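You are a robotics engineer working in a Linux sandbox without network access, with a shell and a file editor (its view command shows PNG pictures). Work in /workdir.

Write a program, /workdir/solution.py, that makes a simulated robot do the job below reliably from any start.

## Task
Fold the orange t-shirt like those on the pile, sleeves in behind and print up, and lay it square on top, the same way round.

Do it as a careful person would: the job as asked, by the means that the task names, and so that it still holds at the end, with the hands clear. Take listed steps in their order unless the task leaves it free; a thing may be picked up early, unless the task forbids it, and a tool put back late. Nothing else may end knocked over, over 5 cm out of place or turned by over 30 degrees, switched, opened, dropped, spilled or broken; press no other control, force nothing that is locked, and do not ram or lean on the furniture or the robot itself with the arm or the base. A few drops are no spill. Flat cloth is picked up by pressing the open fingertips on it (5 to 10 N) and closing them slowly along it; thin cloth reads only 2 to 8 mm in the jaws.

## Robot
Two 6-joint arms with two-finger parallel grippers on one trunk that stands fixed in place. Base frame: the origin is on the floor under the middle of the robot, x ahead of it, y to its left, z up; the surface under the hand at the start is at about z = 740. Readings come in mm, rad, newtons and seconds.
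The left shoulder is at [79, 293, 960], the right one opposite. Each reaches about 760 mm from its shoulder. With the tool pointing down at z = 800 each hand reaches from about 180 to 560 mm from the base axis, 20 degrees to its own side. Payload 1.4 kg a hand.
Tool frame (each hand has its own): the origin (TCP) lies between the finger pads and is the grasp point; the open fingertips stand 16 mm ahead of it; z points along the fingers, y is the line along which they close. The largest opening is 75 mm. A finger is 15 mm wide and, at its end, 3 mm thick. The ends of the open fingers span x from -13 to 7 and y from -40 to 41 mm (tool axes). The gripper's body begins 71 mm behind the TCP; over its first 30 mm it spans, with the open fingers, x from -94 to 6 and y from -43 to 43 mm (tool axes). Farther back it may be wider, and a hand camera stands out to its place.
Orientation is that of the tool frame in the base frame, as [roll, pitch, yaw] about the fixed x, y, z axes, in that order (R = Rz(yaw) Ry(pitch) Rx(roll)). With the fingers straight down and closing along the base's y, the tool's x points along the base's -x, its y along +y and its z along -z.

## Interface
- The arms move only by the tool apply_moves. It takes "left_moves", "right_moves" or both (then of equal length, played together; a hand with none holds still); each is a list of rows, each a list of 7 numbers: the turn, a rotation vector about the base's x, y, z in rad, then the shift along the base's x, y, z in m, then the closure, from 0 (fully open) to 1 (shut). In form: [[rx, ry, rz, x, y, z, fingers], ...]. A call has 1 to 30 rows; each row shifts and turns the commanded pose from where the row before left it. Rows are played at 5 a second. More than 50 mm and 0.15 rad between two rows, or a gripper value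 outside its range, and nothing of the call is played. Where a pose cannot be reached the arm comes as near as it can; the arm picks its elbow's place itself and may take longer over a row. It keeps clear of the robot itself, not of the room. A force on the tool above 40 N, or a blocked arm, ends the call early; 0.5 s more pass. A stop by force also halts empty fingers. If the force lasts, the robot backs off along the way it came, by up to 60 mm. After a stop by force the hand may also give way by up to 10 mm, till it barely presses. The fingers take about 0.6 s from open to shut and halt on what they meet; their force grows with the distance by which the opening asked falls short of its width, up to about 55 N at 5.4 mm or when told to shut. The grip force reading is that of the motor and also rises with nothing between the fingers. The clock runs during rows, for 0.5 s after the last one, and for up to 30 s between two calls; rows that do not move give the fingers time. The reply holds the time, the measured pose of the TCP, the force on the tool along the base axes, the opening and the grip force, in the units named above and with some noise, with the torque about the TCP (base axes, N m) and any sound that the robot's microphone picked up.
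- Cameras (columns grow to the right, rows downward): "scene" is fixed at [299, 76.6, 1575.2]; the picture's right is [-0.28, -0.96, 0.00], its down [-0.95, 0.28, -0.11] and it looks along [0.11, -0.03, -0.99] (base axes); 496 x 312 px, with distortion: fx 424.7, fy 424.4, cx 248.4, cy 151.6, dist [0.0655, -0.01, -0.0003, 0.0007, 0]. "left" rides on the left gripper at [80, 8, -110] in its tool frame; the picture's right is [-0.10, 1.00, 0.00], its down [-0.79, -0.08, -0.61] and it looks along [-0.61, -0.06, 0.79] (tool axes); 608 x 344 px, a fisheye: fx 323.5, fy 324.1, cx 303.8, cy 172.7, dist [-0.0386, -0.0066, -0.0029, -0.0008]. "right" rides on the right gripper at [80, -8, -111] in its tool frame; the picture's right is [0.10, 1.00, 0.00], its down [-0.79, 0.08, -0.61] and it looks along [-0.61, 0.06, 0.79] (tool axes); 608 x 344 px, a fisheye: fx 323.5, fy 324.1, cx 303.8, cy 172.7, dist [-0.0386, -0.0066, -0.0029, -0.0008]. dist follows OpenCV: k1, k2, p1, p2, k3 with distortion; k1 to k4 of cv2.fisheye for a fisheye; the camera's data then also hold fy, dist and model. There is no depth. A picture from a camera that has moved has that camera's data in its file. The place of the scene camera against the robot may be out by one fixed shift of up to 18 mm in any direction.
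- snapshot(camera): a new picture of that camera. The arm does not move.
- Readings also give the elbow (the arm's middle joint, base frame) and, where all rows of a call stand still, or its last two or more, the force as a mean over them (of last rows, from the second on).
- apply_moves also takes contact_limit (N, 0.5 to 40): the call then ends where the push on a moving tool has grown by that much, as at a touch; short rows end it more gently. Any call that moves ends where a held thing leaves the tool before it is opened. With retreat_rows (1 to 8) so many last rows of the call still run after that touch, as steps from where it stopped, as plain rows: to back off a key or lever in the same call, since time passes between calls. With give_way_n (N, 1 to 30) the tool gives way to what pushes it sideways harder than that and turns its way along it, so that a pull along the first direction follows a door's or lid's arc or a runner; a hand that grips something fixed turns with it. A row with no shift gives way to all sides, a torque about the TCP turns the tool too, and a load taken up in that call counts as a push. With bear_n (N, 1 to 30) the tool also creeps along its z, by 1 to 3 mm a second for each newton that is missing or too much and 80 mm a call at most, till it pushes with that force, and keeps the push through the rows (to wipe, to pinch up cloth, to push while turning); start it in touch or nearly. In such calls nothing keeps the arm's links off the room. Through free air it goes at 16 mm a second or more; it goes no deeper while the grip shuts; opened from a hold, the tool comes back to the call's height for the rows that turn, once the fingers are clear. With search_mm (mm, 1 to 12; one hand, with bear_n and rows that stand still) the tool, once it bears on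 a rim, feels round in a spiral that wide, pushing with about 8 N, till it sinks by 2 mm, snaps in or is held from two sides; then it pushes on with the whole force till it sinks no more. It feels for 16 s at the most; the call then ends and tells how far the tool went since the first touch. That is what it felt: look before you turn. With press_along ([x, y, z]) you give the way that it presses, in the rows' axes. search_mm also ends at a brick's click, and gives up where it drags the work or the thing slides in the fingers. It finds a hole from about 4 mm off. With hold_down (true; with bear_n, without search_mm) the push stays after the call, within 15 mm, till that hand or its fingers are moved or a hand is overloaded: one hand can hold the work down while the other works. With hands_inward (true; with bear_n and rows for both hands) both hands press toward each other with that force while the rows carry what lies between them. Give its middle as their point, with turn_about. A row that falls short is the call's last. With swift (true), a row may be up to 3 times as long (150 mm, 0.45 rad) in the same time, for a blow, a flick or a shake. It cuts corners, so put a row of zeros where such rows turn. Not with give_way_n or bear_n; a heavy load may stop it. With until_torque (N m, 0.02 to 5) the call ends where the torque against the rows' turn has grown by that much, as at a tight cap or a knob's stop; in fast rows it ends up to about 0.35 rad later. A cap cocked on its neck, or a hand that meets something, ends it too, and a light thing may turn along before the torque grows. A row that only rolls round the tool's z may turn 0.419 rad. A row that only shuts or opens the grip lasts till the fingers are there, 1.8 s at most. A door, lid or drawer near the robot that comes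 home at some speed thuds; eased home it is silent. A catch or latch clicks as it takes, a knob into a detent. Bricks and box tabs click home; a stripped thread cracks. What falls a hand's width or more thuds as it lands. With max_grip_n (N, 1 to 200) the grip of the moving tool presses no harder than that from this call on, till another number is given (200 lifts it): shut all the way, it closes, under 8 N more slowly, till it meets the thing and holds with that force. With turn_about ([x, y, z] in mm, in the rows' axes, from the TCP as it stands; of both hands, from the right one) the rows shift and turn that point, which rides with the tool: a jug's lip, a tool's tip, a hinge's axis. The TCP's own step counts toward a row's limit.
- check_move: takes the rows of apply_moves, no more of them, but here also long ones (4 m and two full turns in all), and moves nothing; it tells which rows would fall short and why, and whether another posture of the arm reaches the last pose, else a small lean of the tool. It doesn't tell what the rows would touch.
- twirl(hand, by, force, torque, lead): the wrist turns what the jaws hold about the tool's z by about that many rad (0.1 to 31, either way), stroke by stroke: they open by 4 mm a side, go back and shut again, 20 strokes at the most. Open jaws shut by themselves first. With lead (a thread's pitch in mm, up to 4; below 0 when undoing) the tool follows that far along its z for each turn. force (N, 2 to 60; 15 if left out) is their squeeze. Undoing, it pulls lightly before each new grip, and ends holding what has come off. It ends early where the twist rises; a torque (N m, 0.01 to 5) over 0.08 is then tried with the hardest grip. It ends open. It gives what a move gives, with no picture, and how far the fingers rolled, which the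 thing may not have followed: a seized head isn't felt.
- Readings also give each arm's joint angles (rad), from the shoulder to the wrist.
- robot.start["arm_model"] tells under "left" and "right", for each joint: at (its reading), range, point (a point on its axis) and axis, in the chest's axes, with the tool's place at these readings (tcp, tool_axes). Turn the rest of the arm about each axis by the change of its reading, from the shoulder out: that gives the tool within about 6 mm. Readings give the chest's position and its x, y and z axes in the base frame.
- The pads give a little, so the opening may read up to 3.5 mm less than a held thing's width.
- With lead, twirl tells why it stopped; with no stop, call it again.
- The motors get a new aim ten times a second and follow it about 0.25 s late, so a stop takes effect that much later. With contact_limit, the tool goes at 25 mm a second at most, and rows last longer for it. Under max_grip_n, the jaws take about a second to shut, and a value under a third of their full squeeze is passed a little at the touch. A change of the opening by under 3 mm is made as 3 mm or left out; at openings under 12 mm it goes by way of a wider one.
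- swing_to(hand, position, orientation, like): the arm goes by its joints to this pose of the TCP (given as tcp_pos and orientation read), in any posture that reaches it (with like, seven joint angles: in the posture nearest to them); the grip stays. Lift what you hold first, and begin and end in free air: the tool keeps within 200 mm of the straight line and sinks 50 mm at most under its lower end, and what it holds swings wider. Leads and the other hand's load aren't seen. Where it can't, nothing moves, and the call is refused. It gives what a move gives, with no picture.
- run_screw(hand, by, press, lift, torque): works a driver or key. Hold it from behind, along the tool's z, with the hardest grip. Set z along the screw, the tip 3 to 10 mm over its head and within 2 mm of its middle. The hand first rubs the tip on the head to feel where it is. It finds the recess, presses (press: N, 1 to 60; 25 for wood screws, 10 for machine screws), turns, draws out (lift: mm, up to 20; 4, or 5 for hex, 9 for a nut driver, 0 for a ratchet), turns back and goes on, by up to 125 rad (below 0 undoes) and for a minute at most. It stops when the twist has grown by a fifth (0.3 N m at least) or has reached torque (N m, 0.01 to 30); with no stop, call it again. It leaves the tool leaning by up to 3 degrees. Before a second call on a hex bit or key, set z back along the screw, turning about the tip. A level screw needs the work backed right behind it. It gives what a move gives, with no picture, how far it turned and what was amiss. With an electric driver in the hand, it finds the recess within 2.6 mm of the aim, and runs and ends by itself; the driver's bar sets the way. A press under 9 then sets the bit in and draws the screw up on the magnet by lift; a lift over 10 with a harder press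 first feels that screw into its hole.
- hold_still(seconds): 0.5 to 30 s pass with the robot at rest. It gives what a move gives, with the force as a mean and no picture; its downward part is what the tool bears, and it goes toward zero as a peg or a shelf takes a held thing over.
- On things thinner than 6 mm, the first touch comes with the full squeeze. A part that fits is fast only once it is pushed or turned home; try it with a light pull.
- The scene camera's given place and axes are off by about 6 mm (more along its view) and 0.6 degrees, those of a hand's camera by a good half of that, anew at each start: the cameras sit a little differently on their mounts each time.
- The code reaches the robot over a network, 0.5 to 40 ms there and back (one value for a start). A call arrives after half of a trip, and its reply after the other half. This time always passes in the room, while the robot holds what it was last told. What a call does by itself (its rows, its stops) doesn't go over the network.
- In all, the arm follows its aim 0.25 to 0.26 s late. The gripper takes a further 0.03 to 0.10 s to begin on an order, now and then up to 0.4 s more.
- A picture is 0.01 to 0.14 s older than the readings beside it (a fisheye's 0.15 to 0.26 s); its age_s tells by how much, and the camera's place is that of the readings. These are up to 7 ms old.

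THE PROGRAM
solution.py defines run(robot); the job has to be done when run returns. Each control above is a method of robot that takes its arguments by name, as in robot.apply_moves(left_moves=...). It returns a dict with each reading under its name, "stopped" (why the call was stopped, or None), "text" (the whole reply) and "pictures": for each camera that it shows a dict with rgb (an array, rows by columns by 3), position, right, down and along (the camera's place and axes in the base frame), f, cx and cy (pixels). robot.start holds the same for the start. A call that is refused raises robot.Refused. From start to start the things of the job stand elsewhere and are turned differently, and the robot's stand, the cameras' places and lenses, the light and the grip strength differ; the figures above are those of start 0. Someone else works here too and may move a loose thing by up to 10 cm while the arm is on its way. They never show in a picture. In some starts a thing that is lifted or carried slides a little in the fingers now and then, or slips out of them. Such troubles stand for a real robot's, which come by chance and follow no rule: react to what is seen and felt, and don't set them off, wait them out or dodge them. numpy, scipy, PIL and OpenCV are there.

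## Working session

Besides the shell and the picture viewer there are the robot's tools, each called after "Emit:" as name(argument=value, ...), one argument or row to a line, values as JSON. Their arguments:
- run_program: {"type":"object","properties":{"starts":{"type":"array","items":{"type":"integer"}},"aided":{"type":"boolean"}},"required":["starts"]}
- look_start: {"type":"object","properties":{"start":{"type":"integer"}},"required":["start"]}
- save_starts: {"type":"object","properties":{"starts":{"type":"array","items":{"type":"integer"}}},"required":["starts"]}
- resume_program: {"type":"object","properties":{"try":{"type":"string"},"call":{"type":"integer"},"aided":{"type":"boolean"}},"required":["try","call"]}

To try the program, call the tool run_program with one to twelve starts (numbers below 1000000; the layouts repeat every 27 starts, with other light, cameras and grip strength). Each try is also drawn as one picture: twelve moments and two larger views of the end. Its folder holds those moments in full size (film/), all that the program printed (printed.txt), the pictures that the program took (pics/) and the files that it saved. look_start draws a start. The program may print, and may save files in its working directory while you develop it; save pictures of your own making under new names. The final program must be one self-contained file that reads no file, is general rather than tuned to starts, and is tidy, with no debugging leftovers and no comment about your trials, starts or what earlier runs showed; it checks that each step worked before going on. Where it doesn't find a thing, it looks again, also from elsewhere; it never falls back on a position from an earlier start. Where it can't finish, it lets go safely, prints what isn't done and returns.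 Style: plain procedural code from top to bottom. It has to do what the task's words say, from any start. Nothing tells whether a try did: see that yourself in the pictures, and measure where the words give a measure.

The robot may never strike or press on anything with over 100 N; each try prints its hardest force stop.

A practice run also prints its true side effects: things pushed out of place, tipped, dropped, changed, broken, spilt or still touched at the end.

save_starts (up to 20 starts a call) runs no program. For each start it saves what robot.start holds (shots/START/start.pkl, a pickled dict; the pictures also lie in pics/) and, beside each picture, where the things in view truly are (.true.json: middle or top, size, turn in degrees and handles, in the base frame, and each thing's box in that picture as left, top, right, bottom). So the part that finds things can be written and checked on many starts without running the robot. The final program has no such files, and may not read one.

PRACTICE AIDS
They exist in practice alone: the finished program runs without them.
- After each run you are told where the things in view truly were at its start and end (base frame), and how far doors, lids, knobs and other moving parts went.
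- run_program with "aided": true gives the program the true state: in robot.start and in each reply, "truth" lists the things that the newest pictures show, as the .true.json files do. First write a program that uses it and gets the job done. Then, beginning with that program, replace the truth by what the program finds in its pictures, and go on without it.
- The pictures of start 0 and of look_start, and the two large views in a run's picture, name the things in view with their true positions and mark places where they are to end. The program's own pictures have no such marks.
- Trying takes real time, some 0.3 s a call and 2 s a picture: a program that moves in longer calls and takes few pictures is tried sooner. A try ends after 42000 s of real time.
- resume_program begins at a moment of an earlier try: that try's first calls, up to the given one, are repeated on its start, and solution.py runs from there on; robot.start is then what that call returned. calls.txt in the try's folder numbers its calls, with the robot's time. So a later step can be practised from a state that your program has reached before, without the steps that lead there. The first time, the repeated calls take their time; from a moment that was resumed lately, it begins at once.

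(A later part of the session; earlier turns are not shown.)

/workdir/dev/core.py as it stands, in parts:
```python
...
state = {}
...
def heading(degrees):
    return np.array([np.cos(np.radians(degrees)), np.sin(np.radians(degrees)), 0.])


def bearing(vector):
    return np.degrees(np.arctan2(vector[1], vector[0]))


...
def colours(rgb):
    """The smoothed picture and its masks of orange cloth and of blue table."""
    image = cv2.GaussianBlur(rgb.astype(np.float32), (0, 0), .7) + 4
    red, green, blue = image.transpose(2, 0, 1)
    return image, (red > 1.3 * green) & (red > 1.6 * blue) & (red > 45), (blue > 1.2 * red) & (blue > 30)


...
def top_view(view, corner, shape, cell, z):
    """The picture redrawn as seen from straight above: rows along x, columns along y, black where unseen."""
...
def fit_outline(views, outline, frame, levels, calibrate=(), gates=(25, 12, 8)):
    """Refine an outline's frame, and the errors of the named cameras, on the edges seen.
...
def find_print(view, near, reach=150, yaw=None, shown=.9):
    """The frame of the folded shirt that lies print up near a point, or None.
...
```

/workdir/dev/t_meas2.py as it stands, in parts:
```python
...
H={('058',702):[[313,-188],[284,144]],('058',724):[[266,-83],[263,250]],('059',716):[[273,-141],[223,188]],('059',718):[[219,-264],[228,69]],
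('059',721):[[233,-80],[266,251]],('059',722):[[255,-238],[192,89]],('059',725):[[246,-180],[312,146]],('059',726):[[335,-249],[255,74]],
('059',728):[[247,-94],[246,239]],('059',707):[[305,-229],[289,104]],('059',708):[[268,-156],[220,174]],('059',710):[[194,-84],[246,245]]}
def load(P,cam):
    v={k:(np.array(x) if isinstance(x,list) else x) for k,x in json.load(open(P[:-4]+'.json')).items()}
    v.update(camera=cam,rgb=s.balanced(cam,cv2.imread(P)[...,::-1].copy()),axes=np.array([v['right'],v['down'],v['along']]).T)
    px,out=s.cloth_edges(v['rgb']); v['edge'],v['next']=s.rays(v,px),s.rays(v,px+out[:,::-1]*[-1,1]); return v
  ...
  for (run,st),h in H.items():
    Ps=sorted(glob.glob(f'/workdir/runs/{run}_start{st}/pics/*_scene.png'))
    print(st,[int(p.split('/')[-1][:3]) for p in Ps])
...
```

View /workdir/tmp/d.png

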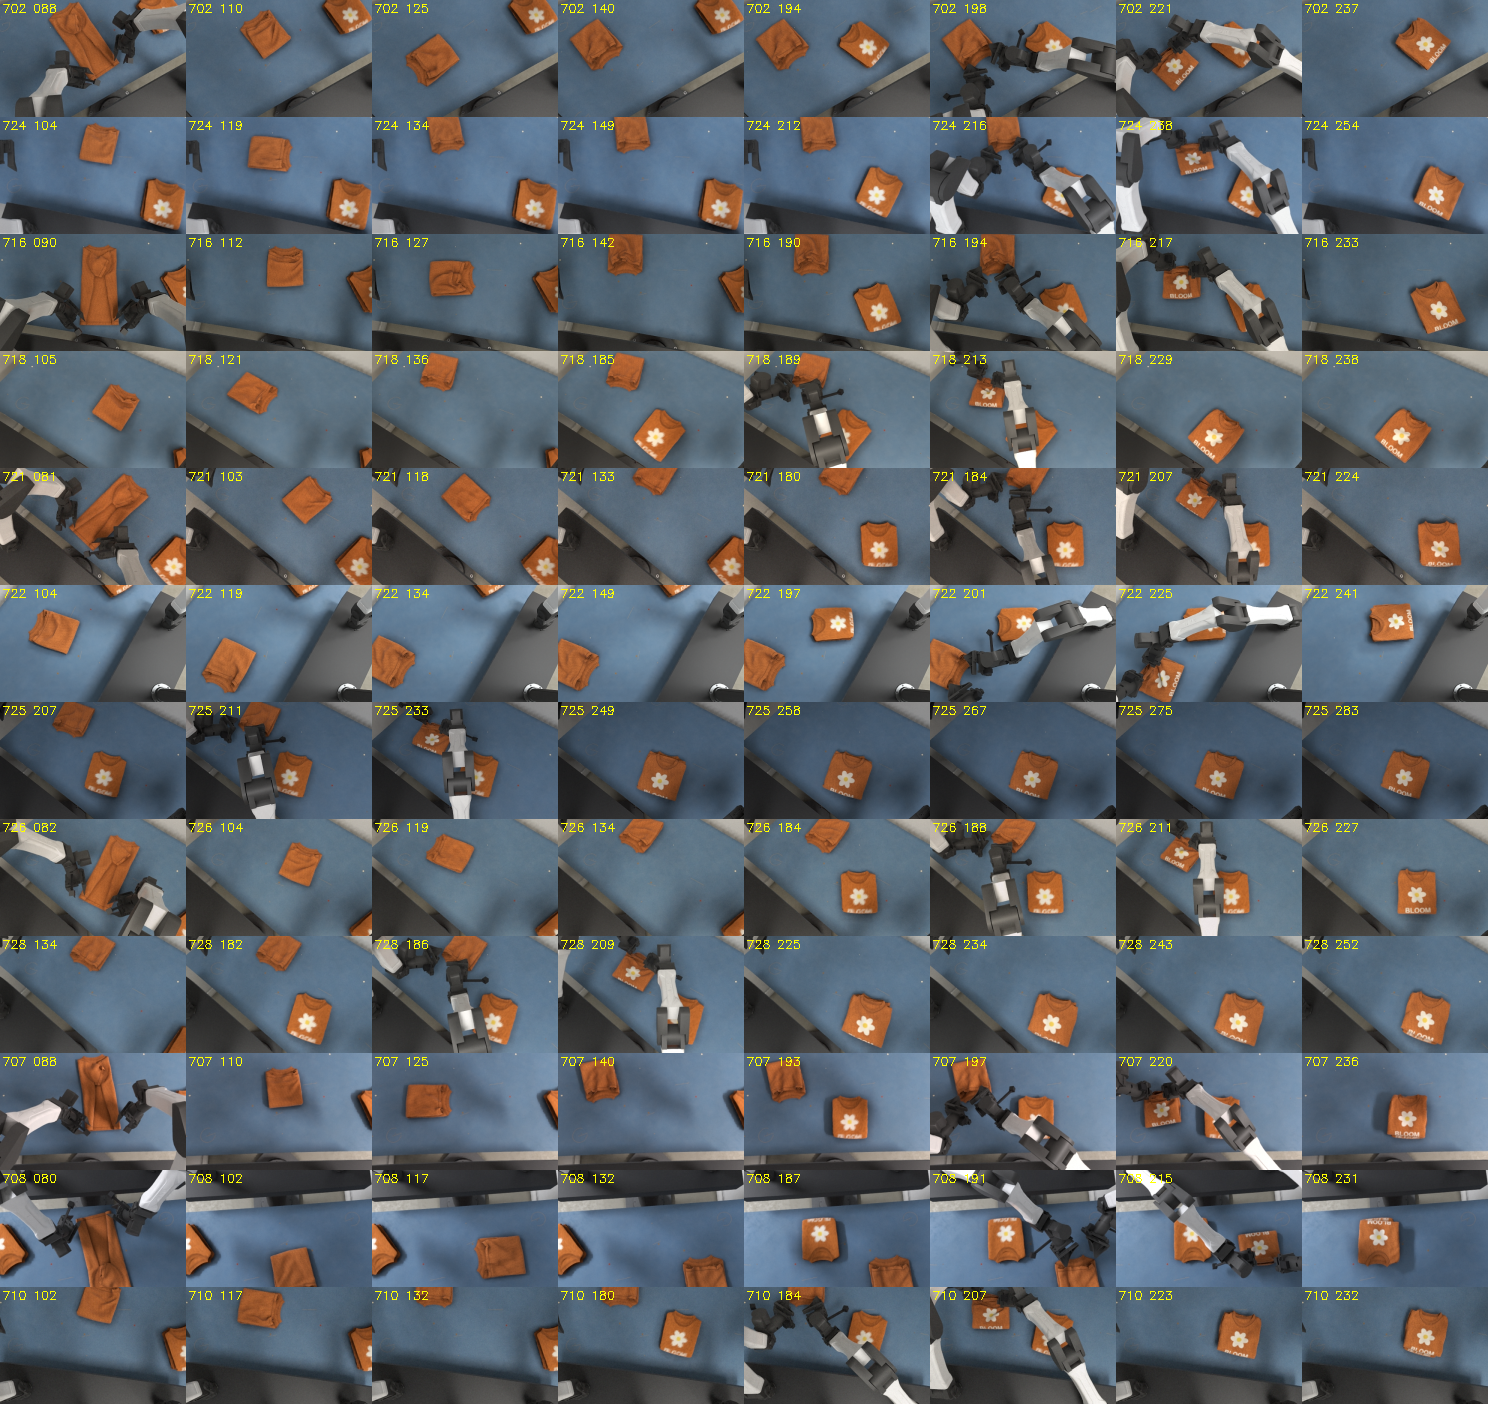

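```bash
cd /workdir/dev; cat > t_meas3.py <<'E'
from t_meas2 import *
B={702:194,724:212,716:190,718:185,721:180,722:197,725:207,726:184,728:182,707:193,708:187,710:180}
T=[]
for (run,st),h in H.items():
    D=f'/workdir/runs/{run}_start{st}/pics/'
    s.state.update(tints={'scene':[]},error={'scene':np.zeros(6)})
    h=np.array(h,float); true=np.r_[h.mean(0),s.bearing(h[1]-h[0])-90]
    v=load(D+'004_scene.png','scene')
    f,share=s.fit_outline([v],s.SHIRT,true,s.FLAT,['scene'],(30,15,8))
    b=load(D+f'{B[st]:03d}_scene.png','scene'); a=load(sorted(glob.glob(D+'*_scene.png'))[-1],'scene')
    pile=s.find_print(b,np.array([360.,-110,782]),250)
    pile=s.fit_outline([b],s.FOLDED,pile,s.PILE)[0]
    def tv(v,z):
        corner=pile[:2]-400.; t=s.top_view(v,corner,(800,800),1.,z)
        g=np.stack(np.meshgrid(np.arange(-130,130,.7),np.arange(270,-40,-.7)),-1)
        w=pile[:2]+g[...,1:]*s.heading(pile[2])[:2]-g[...,:1]*s.heading(pile[2]+90)[:2]-corner
        return cv2.remap(t,w[...,::-1].astype(np.float32),None,cv2.INTER_CUBIC),g
    ib,g=tv(b,772.); ia,_=tv(a,793.)
    def ext(im):
        _,c,t=s.colours(im); m=s.ndimage.binary_fill_holes(c); l,n=s.ndimage.label(m); m=l==l[220,186]
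        hull=np.zeros(m.shape,np.uint8); cv2.fillPoly(hull,[cv2.convexHull(np.argwhere(m)[:,::-1].astype(np.int32))],1)
        p=g[m]; return m,np.round([p[:,1].min(),p[:,1].max(),p[:,0].min(),p[:,0].max()]).astype(int)
    mb,eb=ext(ib); ma,ea=ext(ia)
    print(st,'share %.2f'%share,'pile fold/top/left/right',eb,'with shirt',ea,'diff',ea-eb,'size',ea[1]-ea[0],ea[3]-ea[2],'vs',eb[1]-eb[0],eb[3]-eb[2])
    im=ia[...,::-1].copy()
    cv2.drawContours(im,cv2.findContours(mb.astype(np.uint8),cv2.RETR_EXTERNAL,cv2.CHAIN_APPROX_NONE)[0],-1,(0,255,0),1)
    for y in (eb[0]+25,eb[1]-25,eb[1]+25,eb[0]-25): cv2.line(im,(0,int((270-y)/.7)),(400,int((270-y)/.7)),(0,255,255),1)
    cv2.putText(im,str(st),(3,18),0,.6,(255,255,255),2); T.append(im)
cv2.imwrite('/workdir/tmp/e.png',np.vstack([np.hstack(T[k:k+4]) for k in range(0,12,4)]))
E
python3 t_meas3.py
```

```text
702 share 0.99 pile fold/top/left/right [  6 225 -96  88] with shirt [   4  232 -103  104] diff [-2  7 -7 16] size 228 207 vs 219 184
724 share 1.00 pile fold/top/left/right [  5 225 -93  90] with shirt [  1 220 -94 100] diff [-4 -5 -1 10] size 219 194 vs 220 183
716 share 1.00 pile fold/top/left/right [  6 227 -94  89] with shirt [  2 229 -99 102] diff [-4  2 -5 13] size 227 201 vs 221 183
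718 share 0.99 pile fold/top/left/right [  6 225 -92  93] with shirt [  3 218 -93 102] diff [-3 -7 -1  9] size 215 195 vs 219 185
721 share 0.99 pile fold/top/left/right [  5 227 -94  89] with shirt [   8  227 -100  102] diff [ 3  0 -6 13] size 219 202 vs 222 183
722 share 1.00 pile fold/top/left/right [  5 226 -96  88] with shirt [   1  222 -103   97] diff [-4 -4 -7  9] size 221 200 vs 221 184
725 share 1.00 pile fold/top/left/right [  1 225 -90  90] with shirt [  -4  214 -109   97] diff [ -5 -11 -19   7] size 218 206 vs 224 180
726 share 1.00 pile fold/top/left/right [  5 225 -92  90] with shirt [ -1 227 -99  93] diff [-6  2 -7  3] size 228 192 vs 220 182
728 share 0.99 pile fold/top/left/right [  5 225 -91  90] with shirt [   4  227 -103   98] diff [ -1   2 -12   8] size 223 201 vs 220 181
707 share 1.00 pile fold/top/left/right [  6 225 -92  90] with shirt [   5  226 -103   94] diff [ -1   1 -11   4] size 221 197 vs 219 182
708 share 1.00 pile fold/top/left/right [  5 226 -92  90] with shirt [  10  246 -110   97] diff [  5  20 -18   7] size 236 207 vs 221 182
710 share 0.99 pile fold/top/left/right [  7 225 -93  90] with shirt [   5  234 -103  104] diff [ -2   9 -10  14] size 229 207 vs 218 183
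```

View /workdir/tmp/e.png

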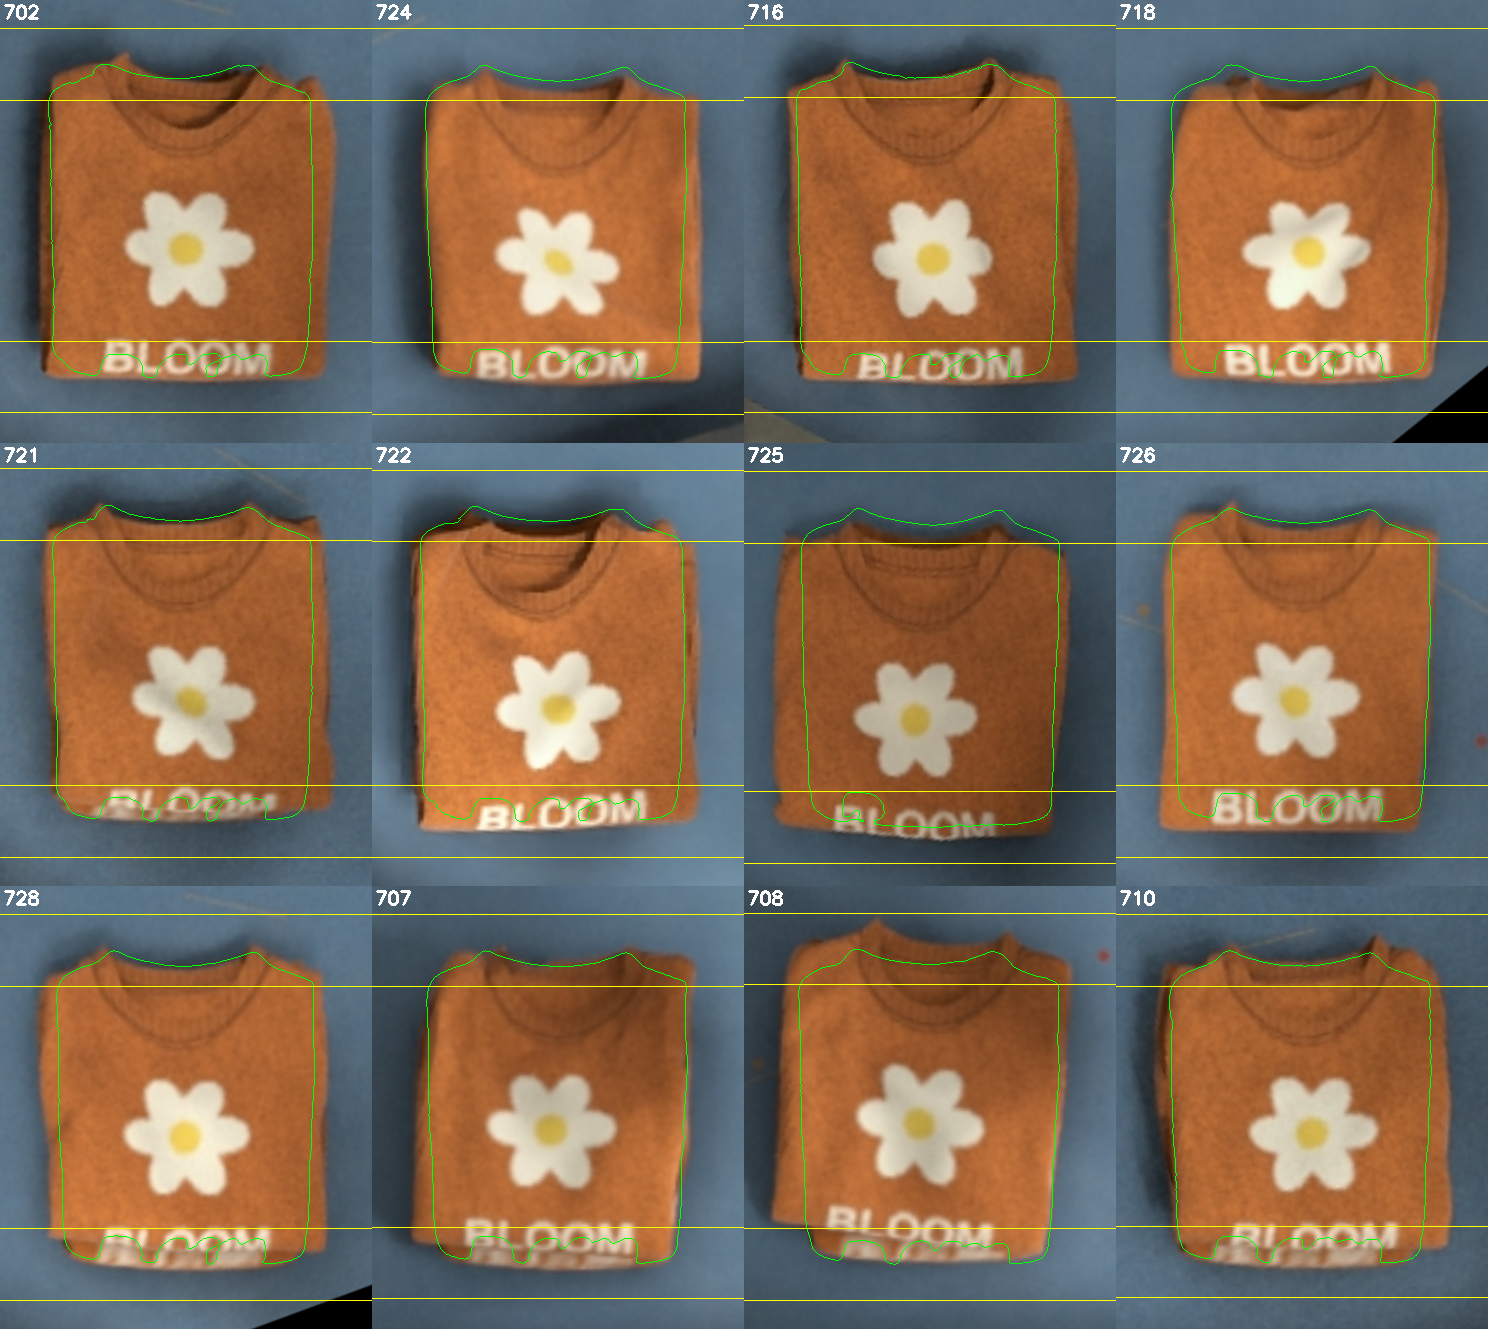

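```bash
cd /workdir; md5sum solution.py runs/05[89]_start*/solution.py | awk '{print $1}' | sort | uniq -c; python3 -m py_compile solution.py && echo compiles; grep -nE "\bopen\(|pickle|imwrite|imread|truth|DEV|np\.(load|save)" solution.py || echo "no file access or debug leftovers"
```

```text
     13 d5a36361348fa0da271200707ee6ddc0
compiles
no file access or debug leftovers
```

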